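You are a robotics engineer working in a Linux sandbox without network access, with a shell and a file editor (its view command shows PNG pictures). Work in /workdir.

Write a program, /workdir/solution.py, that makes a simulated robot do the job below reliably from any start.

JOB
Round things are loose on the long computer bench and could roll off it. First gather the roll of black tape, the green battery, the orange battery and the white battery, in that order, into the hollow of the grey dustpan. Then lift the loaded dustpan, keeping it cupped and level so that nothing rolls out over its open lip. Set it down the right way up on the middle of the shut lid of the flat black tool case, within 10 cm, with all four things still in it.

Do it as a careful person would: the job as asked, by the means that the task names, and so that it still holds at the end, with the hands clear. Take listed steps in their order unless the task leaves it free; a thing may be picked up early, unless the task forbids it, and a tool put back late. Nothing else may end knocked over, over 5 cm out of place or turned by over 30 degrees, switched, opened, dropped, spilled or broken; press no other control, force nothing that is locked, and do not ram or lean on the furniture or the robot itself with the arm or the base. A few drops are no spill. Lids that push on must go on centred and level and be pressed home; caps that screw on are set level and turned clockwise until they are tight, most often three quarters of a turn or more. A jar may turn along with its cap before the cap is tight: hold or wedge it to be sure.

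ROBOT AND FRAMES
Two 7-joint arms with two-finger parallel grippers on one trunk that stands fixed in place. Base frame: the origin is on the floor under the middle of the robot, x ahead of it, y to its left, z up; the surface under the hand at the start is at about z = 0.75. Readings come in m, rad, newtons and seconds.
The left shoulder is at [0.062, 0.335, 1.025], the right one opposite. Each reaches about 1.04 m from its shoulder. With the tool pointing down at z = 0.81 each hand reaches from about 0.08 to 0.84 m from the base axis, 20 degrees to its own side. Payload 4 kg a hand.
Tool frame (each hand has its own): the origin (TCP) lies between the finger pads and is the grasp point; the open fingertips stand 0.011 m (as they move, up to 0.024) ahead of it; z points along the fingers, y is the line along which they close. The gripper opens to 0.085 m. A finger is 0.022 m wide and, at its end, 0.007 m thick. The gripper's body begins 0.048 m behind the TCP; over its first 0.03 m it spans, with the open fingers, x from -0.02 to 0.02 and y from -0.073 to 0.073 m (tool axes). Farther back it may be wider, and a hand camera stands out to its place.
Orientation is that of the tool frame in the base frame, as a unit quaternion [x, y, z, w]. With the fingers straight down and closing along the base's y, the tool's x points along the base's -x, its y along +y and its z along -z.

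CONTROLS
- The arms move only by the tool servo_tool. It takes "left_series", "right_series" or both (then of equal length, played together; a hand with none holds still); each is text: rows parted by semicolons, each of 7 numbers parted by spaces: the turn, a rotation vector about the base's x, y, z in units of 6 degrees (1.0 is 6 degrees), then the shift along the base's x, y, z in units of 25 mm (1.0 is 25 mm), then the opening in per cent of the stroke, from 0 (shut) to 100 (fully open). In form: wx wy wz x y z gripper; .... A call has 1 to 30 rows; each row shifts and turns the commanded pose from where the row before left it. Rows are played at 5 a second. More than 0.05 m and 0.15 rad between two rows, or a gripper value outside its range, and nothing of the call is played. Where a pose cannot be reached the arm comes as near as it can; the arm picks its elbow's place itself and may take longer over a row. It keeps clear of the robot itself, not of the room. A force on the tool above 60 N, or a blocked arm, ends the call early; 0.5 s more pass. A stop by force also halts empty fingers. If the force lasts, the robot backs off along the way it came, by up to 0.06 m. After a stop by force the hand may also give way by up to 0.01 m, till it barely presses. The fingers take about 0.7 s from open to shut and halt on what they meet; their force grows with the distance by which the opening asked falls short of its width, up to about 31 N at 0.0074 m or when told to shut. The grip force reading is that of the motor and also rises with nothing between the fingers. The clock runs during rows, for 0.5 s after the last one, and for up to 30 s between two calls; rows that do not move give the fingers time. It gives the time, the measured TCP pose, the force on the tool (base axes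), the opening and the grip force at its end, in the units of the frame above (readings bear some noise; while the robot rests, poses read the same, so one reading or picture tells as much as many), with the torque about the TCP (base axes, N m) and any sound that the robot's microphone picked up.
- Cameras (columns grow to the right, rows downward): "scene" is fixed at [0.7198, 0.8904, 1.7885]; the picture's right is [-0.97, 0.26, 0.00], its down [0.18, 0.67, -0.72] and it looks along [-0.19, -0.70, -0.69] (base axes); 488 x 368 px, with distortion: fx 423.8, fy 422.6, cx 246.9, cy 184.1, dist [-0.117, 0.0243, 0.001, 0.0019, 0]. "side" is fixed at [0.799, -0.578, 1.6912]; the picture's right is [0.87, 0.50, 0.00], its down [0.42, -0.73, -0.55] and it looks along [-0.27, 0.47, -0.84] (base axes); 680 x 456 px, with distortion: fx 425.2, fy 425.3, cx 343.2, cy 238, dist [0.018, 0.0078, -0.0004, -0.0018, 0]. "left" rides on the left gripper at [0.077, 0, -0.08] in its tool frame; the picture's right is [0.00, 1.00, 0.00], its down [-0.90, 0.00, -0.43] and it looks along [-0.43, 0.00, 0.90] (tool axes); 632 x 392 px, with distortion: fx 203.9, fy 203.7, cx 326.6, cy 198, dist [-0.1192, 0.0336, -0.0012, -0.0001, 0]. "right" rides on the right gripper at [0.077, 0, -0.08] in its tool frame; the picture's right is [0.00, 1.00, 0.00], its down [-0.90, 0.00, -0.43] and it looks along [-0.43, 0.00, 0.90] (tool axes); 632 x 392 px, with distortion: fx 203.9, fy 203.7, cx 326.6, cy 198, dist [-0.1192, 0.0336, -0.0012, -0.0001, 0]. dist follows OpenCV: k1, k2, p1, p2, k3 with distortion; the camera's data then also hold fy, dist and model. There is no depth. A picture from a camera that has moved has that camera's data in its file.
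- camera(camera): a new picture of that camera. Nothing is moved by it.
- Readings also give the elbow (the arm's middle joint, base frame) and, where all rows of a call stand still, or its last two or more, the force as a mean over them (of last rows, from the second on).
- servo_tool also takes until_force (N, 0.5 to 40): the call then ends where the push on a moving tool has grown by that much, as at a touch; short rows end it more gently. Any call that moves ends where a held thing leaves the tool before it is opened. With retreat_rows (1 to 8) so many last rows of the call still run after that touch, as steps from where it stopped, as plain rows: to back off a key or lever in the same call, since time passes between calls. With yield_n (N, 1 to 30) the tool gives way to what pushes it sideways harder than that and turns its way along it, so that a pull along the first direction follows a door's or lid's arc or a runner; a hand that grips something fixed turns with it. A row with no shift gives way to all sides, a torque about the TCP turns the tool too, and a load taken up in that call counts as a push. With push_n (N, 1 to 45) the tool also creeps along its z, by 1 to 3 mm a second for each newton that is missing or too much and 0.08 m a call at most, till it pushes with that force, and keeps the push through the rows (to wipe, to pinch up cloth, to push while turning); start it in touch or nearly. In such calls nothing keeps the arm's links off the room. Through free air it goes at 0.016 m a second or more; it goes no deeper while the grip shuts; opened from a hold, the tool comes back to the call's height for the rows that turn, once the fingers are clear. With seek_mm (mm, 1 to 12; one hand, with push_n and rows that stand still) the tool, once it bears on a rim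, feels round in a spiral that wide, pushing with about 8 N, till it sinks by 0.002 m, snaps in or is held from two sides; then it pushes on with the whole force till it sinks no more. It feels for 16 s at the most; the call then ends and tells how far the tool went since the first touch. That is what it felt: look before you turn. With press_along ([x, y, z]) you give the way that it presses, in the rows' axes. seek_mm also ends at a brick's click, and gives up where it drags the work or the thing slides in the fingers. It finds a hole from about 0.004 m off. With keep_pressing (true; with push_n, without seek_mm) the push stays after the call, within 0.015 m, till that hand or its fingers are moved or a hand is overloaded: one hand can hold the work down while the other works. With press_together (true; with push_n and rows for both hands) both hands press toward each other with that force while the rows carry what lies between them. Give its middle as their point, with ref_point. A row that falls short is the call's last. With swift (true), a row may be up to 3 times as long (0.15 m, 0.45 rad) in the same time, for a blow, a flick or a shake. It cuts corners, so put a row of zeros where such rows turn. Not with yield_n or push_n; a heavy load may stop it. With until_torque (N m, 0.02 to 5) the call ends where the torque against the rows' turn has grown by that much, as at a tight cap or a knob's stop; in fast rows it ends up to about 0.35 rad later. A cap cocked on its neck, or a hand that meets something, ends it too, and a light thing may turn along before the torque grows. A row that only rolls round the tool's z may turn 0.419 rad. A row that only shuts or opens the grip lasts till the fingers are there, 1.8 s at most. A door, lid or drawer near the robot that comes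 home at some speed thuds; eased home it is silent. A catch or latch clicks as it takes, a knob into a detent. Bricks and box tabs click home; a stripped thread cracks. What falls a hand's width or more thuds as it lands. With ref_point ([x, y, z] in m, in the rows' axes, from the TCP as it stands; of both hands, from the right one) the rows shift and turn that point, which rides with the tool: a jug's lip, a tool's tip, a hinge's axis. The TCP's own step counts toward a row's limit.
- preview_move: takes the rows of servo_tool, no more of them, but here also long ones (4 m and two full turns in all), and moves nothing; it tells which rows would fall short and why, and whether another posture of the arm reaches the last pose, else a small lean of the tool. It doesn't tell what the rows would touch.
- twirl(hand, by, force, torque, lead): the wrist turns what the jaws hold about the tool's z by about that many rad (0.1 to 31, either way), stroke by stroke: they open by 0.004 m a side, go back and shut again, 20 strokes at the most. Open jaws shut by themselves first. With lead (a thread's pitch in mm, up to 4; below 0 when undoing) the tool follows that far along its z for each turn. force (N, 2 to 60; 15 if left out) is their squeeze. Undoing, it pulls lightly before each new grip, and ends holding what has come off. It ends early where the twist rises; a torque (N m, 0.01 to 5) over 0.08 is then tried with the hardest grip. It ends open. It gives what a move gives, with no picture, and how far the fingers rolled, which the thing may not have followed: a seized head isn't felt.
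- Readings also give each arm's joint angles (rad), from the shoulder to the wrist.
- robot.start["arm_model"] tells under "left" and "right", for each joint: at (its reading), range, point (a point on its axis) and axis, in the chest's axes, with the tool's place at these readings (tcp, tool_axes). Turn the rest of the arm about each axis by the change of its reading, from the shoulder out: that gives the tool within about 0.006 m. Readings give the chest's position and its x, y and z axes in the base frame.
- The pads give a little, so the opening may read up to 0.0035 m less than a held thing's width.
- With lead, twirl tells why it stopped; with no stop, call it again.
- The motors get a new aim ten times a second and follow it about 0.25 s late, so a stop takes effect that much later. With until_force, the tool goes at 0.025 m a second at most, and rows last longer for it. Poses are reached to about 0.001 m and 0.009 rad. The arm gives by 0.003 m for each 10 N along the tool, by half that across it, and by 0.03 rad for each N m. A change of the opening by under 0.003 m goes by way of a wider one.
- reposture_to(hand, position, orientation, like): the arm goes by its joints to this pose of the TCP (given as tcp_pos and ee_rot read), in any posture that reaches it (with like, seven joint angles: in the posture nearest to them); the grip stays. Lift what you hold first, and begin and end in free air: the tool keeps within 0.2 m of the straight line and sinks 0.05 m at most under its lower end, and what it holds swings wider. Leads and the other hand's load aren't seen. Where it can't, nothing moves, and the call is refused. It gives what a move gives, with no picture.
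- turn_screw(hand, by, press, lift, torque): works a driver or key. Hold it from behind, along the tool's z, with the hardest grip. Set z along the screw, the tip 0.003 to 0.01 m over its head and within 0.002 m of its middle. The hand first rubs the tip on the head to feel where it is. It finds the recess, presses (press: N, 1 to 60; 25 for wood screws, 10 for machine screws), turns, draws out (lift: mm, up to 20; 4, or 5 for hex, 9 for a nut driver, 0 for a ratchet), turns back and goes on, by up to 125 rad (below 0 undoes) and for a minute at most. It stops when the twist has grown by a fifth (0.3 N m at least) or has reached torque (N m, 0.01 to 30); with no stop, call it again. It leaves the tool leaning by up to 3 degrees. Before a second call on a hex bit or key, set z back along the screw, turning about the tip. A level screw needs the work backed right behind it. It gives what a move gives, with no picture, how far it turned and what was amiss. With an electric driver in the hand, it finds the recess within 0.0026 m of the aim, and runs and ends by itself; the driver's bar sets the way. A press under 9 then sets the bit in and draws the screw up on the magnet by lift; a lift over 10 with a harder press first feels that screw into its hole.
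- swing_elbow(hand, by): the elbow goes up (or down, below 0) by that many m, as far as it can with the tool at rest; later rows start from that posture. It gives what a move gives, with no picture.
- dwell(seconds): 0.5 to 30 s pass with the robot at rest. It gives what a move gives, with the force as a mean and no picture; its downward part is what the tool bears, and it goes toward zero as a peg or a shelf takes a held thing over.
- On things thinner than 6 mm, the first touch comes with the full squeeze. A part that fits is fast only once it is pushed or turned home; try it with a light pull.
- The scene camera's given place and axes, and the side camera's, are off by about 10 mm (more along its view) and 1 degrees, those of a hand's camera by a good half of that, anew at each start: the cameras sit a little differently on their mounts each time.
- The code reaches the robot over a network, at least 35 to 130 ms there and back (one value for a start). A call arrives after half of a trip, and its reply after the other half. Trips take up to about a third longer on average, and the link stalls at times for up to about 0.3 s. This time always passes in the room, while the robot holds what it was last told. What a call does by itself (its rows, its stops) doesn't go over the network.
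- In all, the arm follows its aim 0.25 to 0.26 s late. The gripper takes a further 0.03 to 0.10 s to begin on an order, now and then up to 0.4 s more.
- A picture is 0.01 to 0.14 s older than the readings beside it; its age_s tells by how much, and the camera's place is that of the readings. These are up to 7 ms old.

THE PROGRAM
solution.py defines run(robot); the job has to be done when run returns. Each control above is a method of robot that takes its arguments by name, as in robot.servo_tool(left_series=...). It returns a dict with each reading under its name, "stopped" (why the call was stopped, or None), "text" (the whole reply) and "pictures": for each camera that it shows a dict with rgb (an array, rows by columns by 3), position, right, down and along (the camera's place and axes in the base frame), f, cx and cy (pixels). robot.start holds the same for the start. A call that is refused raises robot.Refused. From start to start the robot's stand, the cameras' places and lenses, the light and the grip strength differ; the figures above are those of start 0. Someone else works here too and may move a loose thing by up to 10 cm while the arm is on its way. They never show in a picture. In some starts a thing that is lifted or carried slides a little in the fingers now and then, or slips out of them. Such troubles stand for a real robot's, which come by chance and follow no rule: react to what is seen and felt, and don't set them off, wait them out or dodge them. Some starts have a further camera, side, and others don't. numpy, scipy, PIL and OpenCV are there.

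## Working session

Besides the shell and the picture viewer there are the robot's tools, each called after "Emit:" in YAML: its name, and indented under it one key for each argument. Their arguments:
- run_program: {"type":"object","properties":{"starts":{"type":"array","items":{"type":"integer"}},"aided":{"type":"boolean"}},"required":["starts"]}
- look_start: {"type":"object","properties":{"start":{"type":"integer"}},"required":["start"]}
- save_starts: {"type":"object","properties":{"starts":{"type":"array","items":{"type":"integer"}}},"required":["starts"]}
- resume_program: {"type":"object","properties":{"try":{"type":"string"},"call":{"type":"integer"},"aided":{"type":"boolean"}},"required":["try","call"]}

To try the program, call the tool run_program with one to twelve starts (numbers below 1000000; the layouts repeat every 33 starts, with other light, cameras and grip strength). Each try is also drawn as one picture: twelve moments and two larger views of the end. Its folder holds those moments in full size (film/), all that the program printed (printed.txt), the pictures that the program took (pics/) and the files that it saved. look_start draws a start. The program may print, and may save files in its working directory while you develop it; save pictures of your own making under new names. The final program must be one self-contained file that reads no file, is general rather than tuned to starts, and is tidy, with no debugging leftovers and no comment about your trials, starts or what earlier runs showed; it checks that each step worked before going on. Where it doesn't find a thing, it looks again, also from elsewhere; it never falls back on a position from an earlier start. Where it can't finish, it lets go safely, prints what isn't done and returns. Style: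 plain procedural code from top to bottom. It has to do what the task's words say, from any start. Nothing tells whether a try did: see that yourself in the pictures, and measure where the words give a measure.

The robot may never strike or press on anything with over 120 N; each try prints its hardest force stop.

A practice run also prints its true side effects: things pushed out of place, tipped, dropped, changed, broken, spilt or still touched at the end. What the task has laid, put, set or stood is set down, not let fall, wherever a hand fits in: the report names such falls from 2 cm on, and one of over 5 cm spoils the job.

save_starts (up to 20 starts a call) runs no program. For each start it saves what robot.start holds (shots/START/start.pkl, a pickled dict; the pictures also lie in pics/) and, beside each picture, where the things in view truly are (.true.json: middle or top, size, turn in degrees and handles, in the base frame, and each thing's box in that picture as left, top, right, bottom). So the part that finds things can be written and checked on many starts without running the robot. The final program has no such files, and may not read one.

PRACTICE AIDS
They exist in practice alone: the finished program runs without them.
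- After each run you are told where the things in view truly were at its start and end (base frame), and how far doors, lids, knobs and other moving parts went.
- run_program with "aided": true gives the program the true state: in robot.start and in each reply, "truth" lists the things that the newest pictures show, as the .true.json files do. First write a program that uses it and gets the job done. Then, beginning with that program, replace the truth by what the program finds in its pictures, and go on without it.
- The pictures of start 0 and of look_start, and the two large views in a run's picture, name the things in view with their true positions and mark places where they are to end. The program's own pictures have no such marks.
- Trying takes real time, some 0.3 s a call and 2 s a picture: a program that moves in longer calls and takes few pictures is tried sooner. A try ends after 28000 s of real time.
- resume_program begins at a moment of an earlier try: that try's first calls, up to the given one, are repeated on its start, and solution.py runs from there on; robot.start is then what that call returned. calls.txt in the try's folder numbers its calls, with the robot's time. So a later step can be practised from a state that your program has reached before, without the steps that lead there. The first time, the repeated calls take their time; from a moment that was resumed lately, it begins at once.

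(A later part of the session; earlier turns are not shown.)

```bash
cd /workdir && ls -la . dev runs shots | head -120 && cat dev/lib1.py && cat dev/e3.py
```

```text
.:
total 36
drwxr-xr-x  7 agent agent 4096 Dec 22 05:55 .
drwxr-xr-x 22 root  root  4096 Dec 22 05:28 ..
drwxr-xr-x  2 agent agent 4096 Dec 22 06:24 dev
drwxr-xr-x  2 agent agent 4096 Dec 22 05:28 pics
drwxr-xr-x 10 agent agent 4096 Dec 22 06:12 runs
drwxr-xr-x 22 agent agent 4096 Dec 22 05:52 shots
-rw-r--r--  1 agent agent 7113 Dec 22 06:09 solution.py
drwxr-xr-x  3 agent agent 4096 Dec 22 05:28 start0

dev:
total 22548
drwxr-xr-x 2 agent agent    4096 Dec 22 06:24 .
drwxr-xr-x 7 agent agent    4096 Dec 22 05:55 ..
-rw-r--r-- 1 agent agent 3718770 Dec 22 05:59 Q.pkl
-rw-r--r-- 1 agent agent 5080276 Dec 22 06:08 a.png
-rw-r--r-- 1 agent agent 1817868 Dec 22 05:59 b.png
-rw-r--r-- 1 agent agent    2715 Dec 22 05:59 cal.py
-rw-r--r-- 1 agent agent     870 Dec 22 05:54 e1.py
-rw-r--r-- 1 agent agent    3273 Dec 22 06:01 e2.py
-rw-r--r-- 1 agent agent    4057 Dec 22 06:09 e3.py
-rw-r--r-- 1 agent agent    2437 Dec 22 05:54 lib0.py
-rw-r--r-- 1 agent agent    3056 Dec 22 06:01 lib1.py
-rw-r--r-- 1 agent agent 2820406 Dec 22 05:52 m_left.png
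-rw-r--r-- 1 agent agent 2795565 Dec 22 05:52 m_right.png
-rw-r--r-- 1 agent agent 3348340 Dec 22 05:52 m_scene.png
-rw-r--r-- 1 agent agent 3447261 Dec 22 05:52 m_side.png
-rw-r--r-- 1 agent agent     849 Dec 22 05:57 mont.py
-rw-r--r-- 1 agent agent    1779 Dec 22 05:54 util.py
-rw-r--r-- 1 agent agent    7357 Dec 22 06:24 v1.py

runs:
total 40
drwxr-xr-x 10 agent agent 4096 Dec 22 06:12 .
drwxr-xr-x  7 agent agent 4096 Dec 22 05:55 ..
drwxr-xr-x  4 agent agent 4096 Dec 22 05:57 002_start0
drwxr-xr-x  4 agent agent 4096 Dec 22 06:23 003_start0
drwxr-xr-x  4 agent agent 4096 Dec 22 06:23 004_start1
drwxr-xr-x  4 agent agent 4096 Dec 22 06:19 004_start2
drwxr-xr-x  4 agent agent 4096 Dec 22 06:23 004_start3
drwxr-xr-x  4 agent agent 4096 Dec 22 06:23 004_start4
drwxr-xr-x  4 agent agent 4096 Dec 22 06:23 004_start5
drwxr-xr-x  4 agent agent 4096 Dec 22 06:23 004_start6

shots:
total 88
drwxr-xr-x 22 agent agent 4096 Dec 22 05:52 .
drwxr-xr-x  7 agent agent 4096 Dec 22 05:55 ..
drwxr-xr-x  3 agent agent 4096 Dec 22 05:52 0
drwxr-xr-x  3 agent agent 4096 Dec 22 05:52 1
drwxr-xr-x  3 agent agent 4096 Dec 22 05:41 10
drwxr-xr-x  3 agent agent 4096 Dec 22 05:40 11
drwxr-xr-x  3 agent agent 4096 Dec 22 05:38 12
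drwxr-xr-x  3 agent agent 4096 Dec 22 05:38 13
drwxr-xr-x  3 agent agent 4096 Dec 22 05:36 14
drwxr-xr-x  3 agent agent 4096 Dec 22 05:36 15
drwxr-xr-x  3 agent agent 4096 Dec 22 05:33 16
drwxr-xr-x  3 agent agent 4096 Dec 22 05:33 17
drwxr-xr-x  3 agent agent 4096 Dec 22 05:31 18
drwxr-xr-x  3 agent agent 4096 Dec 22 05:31 19
drwxr-xr-x  3 agent agent 4096 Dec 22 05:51 2
drwxr-xr-x  3 agent agent 4096 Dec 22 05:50 3
drwxr-xr-x  3 agent agent 4096 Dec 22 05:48 4
drwxr-xr-x  3 agent agent 4096 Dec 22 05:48 5
drwxr-xr-x  3 agent agent 4096 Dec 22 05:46 6
drwxr-xr-x  3 agent agent 4096 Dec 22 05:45 7
drwxr-xr-x  3 agent agent 4096 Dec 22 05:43 8
drwxr-xr-x  3 agent agent 4096 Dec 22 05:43 9
import numpy as np, cv2, pickle
from scipy.spatial.transform import Rotation as Rot
np.set_printoptions(precision=4,suppress=True,linewidth=200)
DOWN=Rot.from_quat([0,1,0,0])
class S: pass
def orient(q): return Rot.from_rotvec([q[4],q[5],0],degrees=True)*Rot.from_euler('z',q[3],degrees=True)*DOWN
def measured(h,near):
    R=Rot.from_quat(S.last[h+'_ee_rot']); z=R.apply([0,0,1]); ax=np.cross([0,0,-1],z); n=np.linalg.norm(ax)
    lean=ax/n*np.arctan2(n,-z[2]) if n>1e-9 else np.zeros(3)
    yaw=np.degrees((Rot.from_rotvec(lean).inv()*R*DOWN.inv()).as_rotvec()[2])
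    return np.r_[S.last[h+'_tcp_pos'],near+(yaw-near+180)%360-180,np.degrees(lean[:2])]
def init(robot):
    S.robot=robot; S.last=robot.start; S.grip={h:100*min(1,robot.start[h+'_grip_width']/0.085) for h in('left','right')}; S.log=[]
    S.aim={'left':measured('left',90),'right':measured('right',-90)}; S.truth={}; keep(robot.start)
def keep(r):
    for t in r.get('truth') or []:
        S.truth[t['name']+('_top' if 'top' in t else '')]=t
def text(rows): return '; '.join(' '.join('%.4f'%v for v in r) for r in rows)
def go(goals,speed=0.25,turn=0.7,tag='',**kw):
    goals={h:np.r_[g,np.zeros(6-len(g))] for h,g in goals.items()}
    T=max(max(np.linalg.norm((g-S.aim[h])[:3])/speed,np.radians(np.linalg.norm((g-S.aim[h])[3:]))/turn) for h,g in goals.items())
    n=int(max(1,np.ceil(T*7.5))); t=np.linspace(0,1,n+1); s=t*t*(3-2*t); rows={}
    for h,g in goals.items():
        Q=S.aim[h]+np.outer(s,g-S.aim[h])
        rows[h]=[list((orient(b)*orient(a).inv()).as_rotvec(degrees=True)/6)+list((b-a)[:3]/0.025)+[S.grip[h]] for a,b in zip(Q,Q[1:])]
    for i in range(0,n,30):
        S.last=r=S.robot.servo_tool(**{h+'_series':text(rows[h][i:i+30]) for h in rows},**kw)
        if r['stopped']: print('   STOPPED',r['stopped']); break
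    extra=[l for l in r['text'].split('\n') if not l.startswith(('left','right','chest','clock'))]
    if extra and not r['stopped']: print('   TEXT',extra)
    for h,g in goals.items():
        m=measured(h,g[3]); e=m-g
        S.aim[h]=m if r['stopped'] or np.linalg.norm(e[:3])>0.006 else g
        print(f"{r['clock']:.1f} {tag} {h[0]}",g.round(3),'e',(e*[1e3,1e3,1e3,1,1,1]).round(1),'F',r[h+'_force'],'M',r[h+'_moment'],'w',r[h+'_grip_width'])
    return r
def grip(h,w,n=1):
    S.grip[h]=100*min(1,w/0.085)
    S.last=r=S.robot.servo_tool(**{h+'_series':text([[0]*6+[S.grip[h]]]*n)}); print('   grip',r[h+'_grip_width'],r[h+'_grasp_force'],r[h+'_force'],r[h+'_moment'],r['stopped']); return r
def snap(c,tag=''):
    r=S.robot.camera(camera=c); p=r['pictures'][c]; keep(r)
    S.log.append(dict(tag=tag,cam=c,pic=p,state={k:v for k,v in S.last.items() if k not in('pictures','arm_model')},truth=r.get('truth')))
    pickle.dump(S.log,open('log.pkl','wb'))
    return p
def dwell(h,t=1.0):
    S.last=r=S.robot.dwell(seconds=t); print('   dwell',r[h+'_force'],r[h+'_moment'],r[h+'_grip_width'],r[h+'_grasp_force']); return r
def show(*names):
    for n in names:
        t=S.truth[n]; print('   T',n,t['centre'],t.get('yaw'),t.get('tilt'))
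NAMES=['insulating tape','green cell','orange cell','white cell']
def pan_frame():
    t=S.truth['dustpan']; a=np.radians(t['yaw']); M=np.array([[np.cos(a),-np.sin(a)],[np.sin(a),np.cos(a)]])
    return np.array(t['centre'][:2]),M,t['yaw']
def take_pan(h,yaw0):
    for k in range(3):
        c,M,a=pan_frame(); g=np.r_[c+M@[-0.058,0],0.792]
        go({h:[g[0]+0.03,g[1]+(0.04 if h=='left' else 0),0.95,yaw0+a]},tag='to pan'); snap(h,'pan'); show('dustpan')
        c,M,a=pan_frame(); g=np.r_[c+M@[-0.058,0],0.792]
        S.grip[h]=60
        go({h:[g[0],g[1],0.85,yaw0+a]}); snap(h,'pre')
        if np.linalg.norm(pan_frame()[0]-c)<0.004: break
        print('PAN MOVED')
    go({h:[*g,yaw0+a]},until_force=5); grip(h,0); dwell(h); snap(h,'gripped'); show('dustpan')
    return g,yaw0+a
def run(robot):
    init(robot); R='right'; L='left'
    for l,r in [([0.52,0.36,1.06,0,0,0],[0.48,-0.22,1.04,0,0,0]),([0.55,0.38,1.06,60,0,-12],[0.47,-0.20,1.03,-60,0,-12]),([0.55,0.36,1.06,120,-10,-12],[0.47,-0.18,1.03,-120,12,-5]),([0.60,0.36,1.06,180,0,-20],[0.47,-0.2,1.04,-180,0,-8])]:
        go({L:l,R:r},tag='survey'); snap(L,'survey'); snap(R,'survey')
    go({L:[0.45,0.45,1.1,180]})
    for n,dy in zip(NAMES,(-0.015,-0.075,0.075,0.045)):
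        for attempt in range(4):
            c=np.array(S.truth[n]['centre'])
            yaw=-180 if n==NAMES[0] else (S.truth[n]['yaw']+90+40)%180-220
            w=0.085 if n==NAMES[0] else 0.045
            S.grip[R]=100*w/0.085
            go({R:[*c[:2],0.85,yaw]},tag='over '+n); snap(R,'over '+n); show(n)
            if np.linalg.norm(c-S.truth[n]['centre'])>0.005: print('MOVED'); continue
            z=0.773 if n==NAMES[0] else 0.776
            go({R:[*c[:2],z+0.025,yaw]})
            go({R:[*c[:2],z,yaw]},until_force=6); r=grip(R,0)
            if r['right_grip_width']<0.005: print('MISSED'); grip(R,w); go({R:[*c[:2],0.95,yaw]}); snap(R,'missed'); show(n); continue
            r=go({R:[*c[:2],0.845,yaw]},speed=0.1,tag='lift')
            pc,M,a=pan_frame(); p=pc+M@[0.015,dy]
            if not r['stopped']: r=go({R:[*p,0.845,-180+a]},speed=0.15,tag='carry'); snap(R,'above '+n); show(n,'dustpan')
            if r['stopped'] or r['right_grip_width']<0.005: print('LOST'); grip(R,0.085); go({R:S.aim[R]+[0,0,0.1,0,0,0]}); snap(R,'lost'); show(n); continue
            pc,M,a=pan_frame(); p=pc+M@[0.015,dy]
            go({R:[*p,z+0.02,-180+a]},speed=0.1)
            go({R:[*p,z+0.001,-180+a]},until_force=3,speed=0.02,tag='set')
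            grip(R,S.last['right_grip_width']+0.011)
            go({R:[*p,0.85,-180+a]},speed=0.1)
            break
    c,M,a=pan_frame()
    if np.linalg.norm(c+M@[-0.058,0]-[0.062,0.335])>0.715:
        g,yaw=take_pan(R,-180)
        for d in ([0,0,0.02],[0.05,0,0.025],[0.05,0.14,0.025],[0.01,0.14,0.02]):
            r=go({R:[*(g+d),yaw]},speed=0.08,tag='shift')
            if r['stopped']: break
        snap(R,'shifted'); show('dustpan',*NAMES)
        go({R:[*S.aim[R][:2],g[2]-0.004,yaw]},speed=0.02,until_force=5); dwell(R); grip(R,0.05)
        go({R:[*S.aim[R][:2],0.95,yaw]},speed=0.15); snap(R,'left pan'); show('dustpan',*NAMES)
    go({R:[0.42,-0.68,1.08,-180]},tag='park')
    g,yaw=take_pan(L,180)
    go({L:[*(g+[0,0,0.03]),yaw]},speed=0.05); dwell(L); snap(L,'lifted'); show('dustpan',*NAMES)
    go({L:[*(g+[0.06,0,0.04]),yaw]},speed=0.08)
    lid=np.array(S.truth['tool case lid']['centre']); e=np.array([lid[0]-0.005-0.11,lid[1]-0.005,g[2]+0.081])
    go({L:[g[0]+0.06,e[1]-0.3,g[2]+0.06,180]},speed=0.12); snap(L,'carry'); show('dustpan')
    r=go({L:[g[0]+0.03,e[1],e[2]+0.03,180]},speed=0.12); snap(L,'carry'); show('dustpan')
    if not r['stopped'] and S.truth['dustpan']['tilt']<6:
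        go({L:[e[0],e[1],e[2]+0.03,180]},speed=0.12); snap(L,'overlid'); show('dustpan',*NAMES); dwell(L)
        go({L:[e[0],e[1],e[2]-0.01,180]},speed=0.02,until_force=5); dwell(L); snap(L,'down'); show('dustpan')
    else: return
    grip(L,0.05)
    go({L:S.aim[L]+[0,0,0.12,0,0,0]},speed=0.1); grip(L,0.085); snap(L,'end'); show('dustpan',*NAMES)
```

```bash
cd /workdir && cat dev/v1.py && cat dev/util.py && cat dev/mont.py
```

```text
import itertools
import cv2
import numpy as np
from scipy.optimize import least_squares
from scipy.spatial.transform import Rotation

BENCH = 0.75

def make_view(picture, mount):
    axes = np.array([picture["right"], picture["down"], picture["along"]], float).T
    view = dict(picture)
    view["position"] = np.array(picture["position"], float) + axes @ mount[3:]
    view["axes"] = axes @ Rotation.from_rotvec(mount[:3]).as_matrix()
    view["log"] = np.log(picture["rgb"].astype(np.float32) + 12)
    return view

def project(view, points):
    local = (points - view["position"]) @ view["axes"]
    depth = np.maximum(local[..., 2], 1e-3)
    x, y = np.clip(local[..., 0] / depth, -2, 2), np.clip(local[..., 1] / depth, -2, 2)
    k1, k2, p1, p2, k3 = view["dist"][:5]
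    r2 = x * x + y * y
    gain = 1 + r2 * (k1 + r2 * (k2 + r2 * k3))
    u = view["f"] * (x * gain + 2 * p1 * x * y + p2 * (r2 + 2 * x * x)) + view["cx"]
    v = view["fy"] * (y * gain + p1 * (r2 + 2 * y * y) + 2 * p2 * x * y) + view["cy"]
    seen = (local[..., 2] > 0.02) & (abs(x) < 1.4) & (y < 0.16) & (v > 2) & (u > 2) & (u < view["rgb"].shape[1] - 3)
    return np.stack([u, v], -1).astype(np.float32), seen

def grid(region, step, z):
    x0, x1, y0, y1 = region
    x, y = np.meshgrid(np.arange(x0, x1, step), np.arange(y0, y1, step), indexing="ij")
    return np.stack([x, y, np.full_like(x, z)], -1)

def sample(image, pixels):
    return cv2.remap(image, pixels[..., 0], pixels[..., 1], cv2.INTER_LINEAR, borderMode=cv2.BORDER_REPLICATE)

def plan(view, points):
    pixels, seen = project(view, points)
    return sample(view["log"], pixels), seen

def calibrate(pictures, region, prior=0.004, verbose=False):
    step = 0.0015
    points = grid(region, step, BENCH + 0.005)
    spread = np.array([0.01] * 3 + [0.006] * 3)
    mount = np.zeros(6)
    axes = [make_view(p, np.zeros(6))["axes"] for p in pictures]
    places = [np.array(p["position"]) for p in pictures]
    for window, levels in ((21, 2), (13, 0), (11, 0)):
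        views = [make_view(p, mount) for p in pictures]
        plans, masks = [], []
        for view in views:
            image, seen = plan(view, points)
            grey = image.mean(2)
            detail = cv2.GaussianBlur(grey, (0, 0), 0.8) - cv2.GaussianBlur(grey, (0, 0), 6)
            plans.append(np.clip(128 + 150 * detail, 0, 255).astype(np.uint8))
            masks.append(cv2.erode(seen.astype(np.uint8), np.ones((15, 15), np.uint8)))
        pairs = []
        for i, j in itertools.permutations(range(len(views)), 2):
            a = cv2.goodFeaturesToTrack(plans[i], 200, 0.02, 6, mask=masks[i] & masks[j], blockSize=7)
            if a is None:
                continue
            options = dict(winSize=(window, window), maxLevel=levels)
            b, found, error = cv2.calcOpticalFlowPyrLK(plans[i], plans[j], a, None, **options)
            back, _, _ = cv2.calcOpticalFlowPyrLK(plans[j], plans[i], b, None, **options)
            good = (found[:, 0] > 0) & (np.linalg.norm(back - a, axis=2)[:, 0] < 0.5) & (error[:, 0] < 14)
            rays = [(points[0, 0] + np.c_[p[good, 0, ::-1] * step, np.zeros(good.sum())] - views[k]["position"]) @ views[k]["axes"]
                    for k, p in ((i, a), (j, b))]
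            pairs.append((i, j, *rays))
        def mismatch(m):
            turn = Rotation.from_rotvec(m[:3]).as_matrix()
            across, heights = [], []
            for i, j, a, b in pairs:
                a, b = a @ (axes[i] @ turn).T, b @ (axes[j] @ turn).T
                p, q = places[i] + axes[i] @ m[3:], places[j] + axes[j] @ m[3:]
                a, b = a / -a[:, 2:], b / -b[:, 2:]
                gap = (p + a * (p[2] - BENCH - 0.004) - q - b * (q[2] - BENCH - 0.004))[:, :2]
                along = (a - b)[:, :2]
                size = np.linalg.norm(along, axis=1) + 1e-6
                across.append((gap[:, 0] * along[:, 1] - gap[:, 1] * along[:, 0]) / size)
                heights.append((gap * along).sum(1) / size ** 2)
            return np.concatenate(across) / 0.0005, np.concatenate(heights) / prior
        fit = least_squares(lambda m: np.r_[(*mismatch(m), m / spread)], mount, loss="cauchy", x_scale=spread,
                            f_scale=4 if levels else 1)
        mount = fit.x
    e, hh = mismatch(mount)
    if verbose: print('n',len(e),'inl',(abs(e)<1.5).sum(),'med',np.median(abs(e)).round(2),'h',np.percentile(hh*prior*1e3,[10,30,50,70,90]).round(1),'rot',np.degrees(mount[:3]).round(2),'t',(mount[3:]*1e3).round(1))
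    return mount, (abs(e) < 1.5).sum()

STEP = 0.0015
COLOURS = ("green", "orange", "white")

def ramp(value, low, high):
    return np.clip((value - low) / (high - low), 0, 1)

def likeness(view, points):
    image, seen = plan(view, points)
    coarse = np.clip(image[::3, ::3] * 72 - 178, 0, 255).astype(np.uint8)
    ground = (cv2.medianBlur(coarse, 25).astype(np.float32) + 178.5) / 72
    ground = cv2.resize(cv2.GaussianBlur(ground, (0, 0), 1.5), image.shape[1::-1])
    r, g, b = np.moveaxis(image - ground, 2, 0)
    gold = ramp(np.minimum(r, g) - b, 0.15, 0.45) * ramp(r - g, 0.65, 0.4) * ramp(r - g, -0.1, 0.05)
    maps = {
        "green": ramp(g - np.maximum(r, b - 0.15), 0.1, 0.35),
        "orange": ramp(r - g, 0.25, 0.5) * ramp(g - b, -0.15, 0.05),
        "white": ramp(np.minimum(np.minimum(r, g), b + 0.05), -0.05, 0.12),
        "gold": gold,
        "tape": ramp(-(r + g + b) / 3, 0.25, 0.6),
    }
    return {name: (m * seen).astype(np.float32) for name, m in maps.items()}, seen

def mean_kernel(mask):
    return (mask / mask.sum()).astype(np.float32)

def box(u, v, u0, u1, half):
    return ramp(u, u0 - STEP / 2, u0 + STEP / 2) * ramp(u, u1 + STEP / 2, u1 - STEP / 2) * ramp(abs(v), half + STEP / 2, half - STEP / 2)

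def find_thing(view, name, region, floor=BENCH):
    margin = 0.06
    points = grid(np.add(region, [-margin, margin, -margin, margin]), STEP, floor + (0.0095 if name == "tape" else 0.007))
    maps, seen = likeness(view, points)
    x, y = np.meshgrid(*[np.arange(-30, 31) * STEP] * 2, indexing="ij")
    if name == "tape":
        radius = np.hypot(x, y)
        ring = cv2.filter2D(maps[name], -1, mean_kernel((radius > 0.017) & (radius < 0.028)))
        around = cv2.filter2D(maps[name], -1, mean_kernel((radius > 0.029) & (radius < 0.044)))
        scores = [ring - 1.5 * around]
        reach = 41
    else:
        scores = []
        for angle in np.radians(np.arange(0, 360, 6)):
            u, v = x * np.cos(angle) + y * np.sin(angle), y * np.cos(angle) - x * np.sin(angle)
            body, cap = box(u, v, -0.025, 0.012, 0.007), box(u, v, 0.013, 0.025, 0.007)
            around = np.clip(box(u, v, -0.032, 0.032, 0.014) - box(u, v, -0.025, 0.025, 0.007), 0, 1)
            coat = cv2.filter2D(maps[name], -1, mean_kernel(body) - mean_kernel(around))
            tip = cv2.filter2D(maps["gold"], -1, mean_kernel(cap) - mean_kernel(around))
            scores.append(np.sqrt(np.maximum(coat, 0) * np.maximum(tip, 0)))
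        reach = 25
    valid = cv2.erode(seen.astype(np.uint8), cv2.getStructuringElement(cv2.MORPH_ELLIPSE, (reach, reach)))
    cut = round(margin / STEP)
    scores = (np.array(scores) * valid)[:, cut:-cut, cut:-cut]
    k, i, j = np.unravel_index(scores.argmax(), scores.shape)
    return points[i + cut, j + cut], 6.0 * k, scores[k, i, j], scores.max(0), maps
import json,glob,pickle
import numpy as np
def truth(s):
    T={}
    for f in sorted(glob.glob(f'/workdir/shots/{s}/pics/*.true.json')):
        j=json.load(open(f))
        for t in j['things']:
            n=t['name']
            if 'top' in t: n+='_top'
            T[n]=t
    return T
def start(s):
    return pickle.load(open(f'/workdir/shots/{s}/start.pkl','rb'))
import cv2
def Kd(p):
    return np.array([[p['f'],0,p['cx']],[0,p['fy'],p['cy']],[0,0,1.]]),np.array(p['dist'],float)
def Rc(p): return np.array([p['right'],p['down'],p['along']],float).T
def proj(p,X):
    X=np.atleast_2d(X).astype(float); c=(X-np.array(p['position']))@Rc(p); K,d=Kd(p)
    return cv2.projectPoints(c,np.zeros(3),np.zeros(3),K,d)[0][:,0]
def ray(p,uv):
    K,d=Kd(p); n=cv2.undistortPointsIter(np.array(uv,float).reshape(-1,1,2),K,d,None,None,(3,50,1e-9))[:,0]
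    return np.c_[n,np.ones(len(n))]@Rc(p).T
def onz(p,uv,z):
    r=ray(p,uv); o=np.array(p['position']); return o+r*((z-o[2])/r[:,2])[:,None]
def tri(obs):
    A=np.zeros((3,3));b=np.zeros(3)
    for p,uv in obs:
        r=ray(p,[uv])[0]; r/=np.linalg.norm(r); M=np.eye(3)-np.outer(r,r); A+=M; b+=M@np.array(p['position'])
    return np.linalg.solve(A,b)
def ortho(p,z,x0,x1,y0,y1,res=0.001):
    xs=np.arange(x1,x0,-res); ys=np.arange(y1,y0,-res)
    X,Y=np.meshgrid(xs,ys,indexing='ij'); P=np.stack([X,Y,np.full_like(X,z)],-1).reshape(-1,3)
    c=(P-np.array(p['position']))@Rc(p); x=c[:,0]/c[:,2]; y=c[:,1]/c[:,2]; k1,k2,p1,p2,k3=p['dist']; r2=x*x+y*y
    g=1+k1*r2+k2*r2**2+k3*r2**3
    u=p['f']*(x*g+2*p1*x*y+p2*(r2+2*x*x))+p['cx']; v=p['fy']*(y*g+p1*(r2+2*y*y)+2*p2*x*y)+p['cy']
    u[c[:,2]<=0]=-9
    return cv2.remap(p['rgb'],u.reshape(X.shape).astype(np.float32),v.reshape(X.shape).astype(np.float32),cv2.INTER_CUBIC)
import sys,pickle,cv2,numpy as np
def mont(ims,cols,out,size=None):
    if size is None: size=(ims[0].shape[1],ims[0].shape[0])
    ims=[cv2.resize(i,size) for i in ims]
    while len(ims)%cols: ims.append(np.zeros_like(ims[0]))
    cv2.imwrite(out,np.vstack([np.hstack(ims[i:i+cols]) for i in range(0,len(ims),cols)]))
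if __name__=='__main__':
    L=pickle.load(open(sys.argv[1]+'/log.pkl','rb')); ims=[]
    for i,l in enumerate(L):
        im=l['pic']['rgb'][:,:,::-1].copy(); cv2.putText(im,f"{i} {l['cam']} {l['tag']}",(5,20),0,0.6,(0,255,0),2); ims.append(im)
        for t in l.get('truth') or []:
            if t['name']=='dustpan' and 'centre' in t: print(i,l['tag'],t['centre'],t['tilt'],t['yaw'],t['foot_top_z'],t['handles'])
    if len(sys.argv)>2: ims=[ims[int(a)] for a in sys.argv[2:]]
    mont(ims,3,'/workdir/dev/a.png',(632,392))
```

View /workdir/start0/pics/000_side.png

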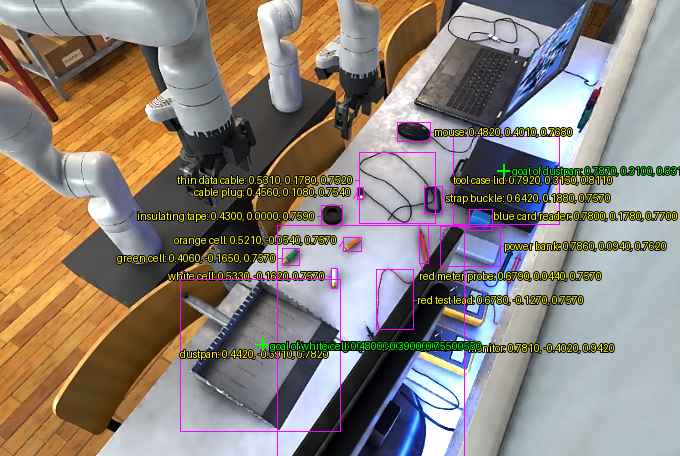

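```bash
cd /workdir && python3 dev/mont.py runs/004_start1 | head -50; python3 - <<'E'
import pickle
L=pickle.load(open('runs/004_start1/log.pkl','rb'))
for i,l in enumerate(L): print(i,l['cam'],l['tag'],l['state'][l['cam']+'_tcp_pos'])
E
```

```text
0 survey [0.442, -0.291, 0.782] 0 0.0 [0.75, 0.814] [[0.323, -0.292, 0.799]]
1 survey [0.442, -0.291, 0.782] 0 0.0 [0.75, 0.814] [[0.323, -0.292, 0.799]]
2 survey [0.442, -0.291, 0.782] 0 0.0 [0.75, 0.814] [[0.323, -0.292, 0.799]]
3 survey [0.442, -0.291, 0.782] 0 0.0 [0.75, 0.814] [[0.323, -0.292, 0.799]]
4 survey [0.442, -0.291, 0.782] 0 0.0 [0.75, 0.814] [[0.323, -0.292, 0.799]]
5 survey [0.442, -0.291, 0.782] 0 0.0 [0.75, 0.814] [[0.323, -0.292, 0.799]]
6 survey [0.442, -0.291, 0.782] 0 0.0 [0.75, 0.814] [[0.323, -0.292, 0.799]]
7 survey [0.442, -0.291, 0.782] 0 0.0 [0.75, 0.814] [[0.323, -0.292, 0.799]]
8 over insulating tape [0.442, -0.291, 0.782] 0 0.0 [0.75, 0.814] [[0.323, -0.292, 0.799]]
9 above insulating tape [0.442, -0.291, 0.782] 0 0.0 [0.75, 0.814] [[0.323, -0.292, 0.799]]
10 over green cell [0.442, -0.291, 0.782] 0 0.0 [0.75, 0.814] [[0.323, -0.292, 0.799]]
11 above green cell [0.442, -0.291, 0.782] 0 0.0 [0.75, 0.814] [[0.323, -0.292, 0.799]]
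12 over orange cell [0.442, -0.291, 0.782] 0 0.0 [0.75, 0.814] [[0.323, -0.292, 0.799]]
13 above orange cell [0.442, -0.291, 0.782] 0 0.0 [0.75, 0.814] [[0.323, -0.292, 0.799]]
14 over white cell [0.442, -0.291, 0.782] 0 0.0 [0.75, 0.814] [[0.323, -0.292, 0.799]]
15 above white cell [0.442, -0.291, 0.782] 0 0.0 [0.75, 0.814] [[0.323, -0.292, 0.799]]
16 pan [0.442, -0.291, 0.782] 0 0.0 [0.75, 0.814] [[0.323, -0.292, 0.799]]
17 pre [0.442, -0.291, 0.782] 0 0.0 [0.75, 0.814] [[0.323, -0.292, 0.799]]
18 gripped [0.442, -0.291, 0.782] 0 0.0 [0.75, 0.814] [[0.323, -0.292, 0.799]]
19 lifted [0.441, -0.29, 0.812] 0 0.0 [0.78, 0.844] [[0.322, -0.291, 0.829]]
20 carry [0.5, 0.11, 0.842] 0 0.0 [0.809, 0.875] [[0.382, 0.109, 0.859]]
21 carry [0.469, 0.41, 0.889] 4 0.0 [0.845, 0.932] [[0.352, 0.41, 0.914]]
22 overlid [0.733, 0.41, 0.888] 4 0.0 [0.846, 0.931] [[0.616, 0.409, 0.913]]
23 down [0.734, 0.41, 0.86] 0 0.0 [0.828, 0.893] [[0.615, 0.409, 0.878]]
24 end [0.734, 0.41, 0.86] 0 0.0 [0.828, 0.892] [[0.615, 0.409, 0.877]]
0 left survey [0.5193, 0.3605, 1.0583]
1 right survey [0.4802, -0.2197, 1.0405]
2 left survey [0.55, 0.3809, 1.0598]
3 right survey [0.4706, -0.2003, 1.0301]
4 left survey [0.5507, 0.361, 1.0596]
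5 right survey [0.4696, -0.1796, 1.03]
6 left survey [0.6001, 0.36, 1.06]
7 right survey [0.4703, -0.2004, 1.0405]
8 right over insulating tape [0.43, 0.1002, 0.8483]
9 right above insulating tape [0.458, -0.3052, 0.8445]
10 right over green cell [0.4052, -0.0648, 0.8487]
11 right above green cell [0.456, -0.3673, 0.8445]
12 right over orange cell [0.5204, 0.0475, 0.8496]
13 right above orange cell [0.4568, -0.2162, 0.8447]
14 right over white cell [0.5332, -0.0624, 0.8504]
15 right above white cell [0.4565, -0.2462, 0.8462]
16 left pan [0.4127, -0.2521, 0.9503]
17 left pre [0.3843, -0.2928, 0.8503]
18 left gripped [0.3838, -0.2912, 0.7916]
19 left lifted [0.3829, -0.2904, 0.822]
20 left carry [0.4425, 0.1095, 0.8519]
21 left carry [0.4119, 0.4098, 0.9029]
22 left overlid [0.676, 0.4095, 0.9018]
23 left down [0.6759, 0.4096, 0.8705]
24 left end [0.675, 0.4096, 0.9897]
```

```bash
cd /workdir && python3 dev/mont.py runs/004_start1 5 6 7 9 15 16 17 18 20 21 22 24 >/dev/null; echo ok
```

```text
ok
```

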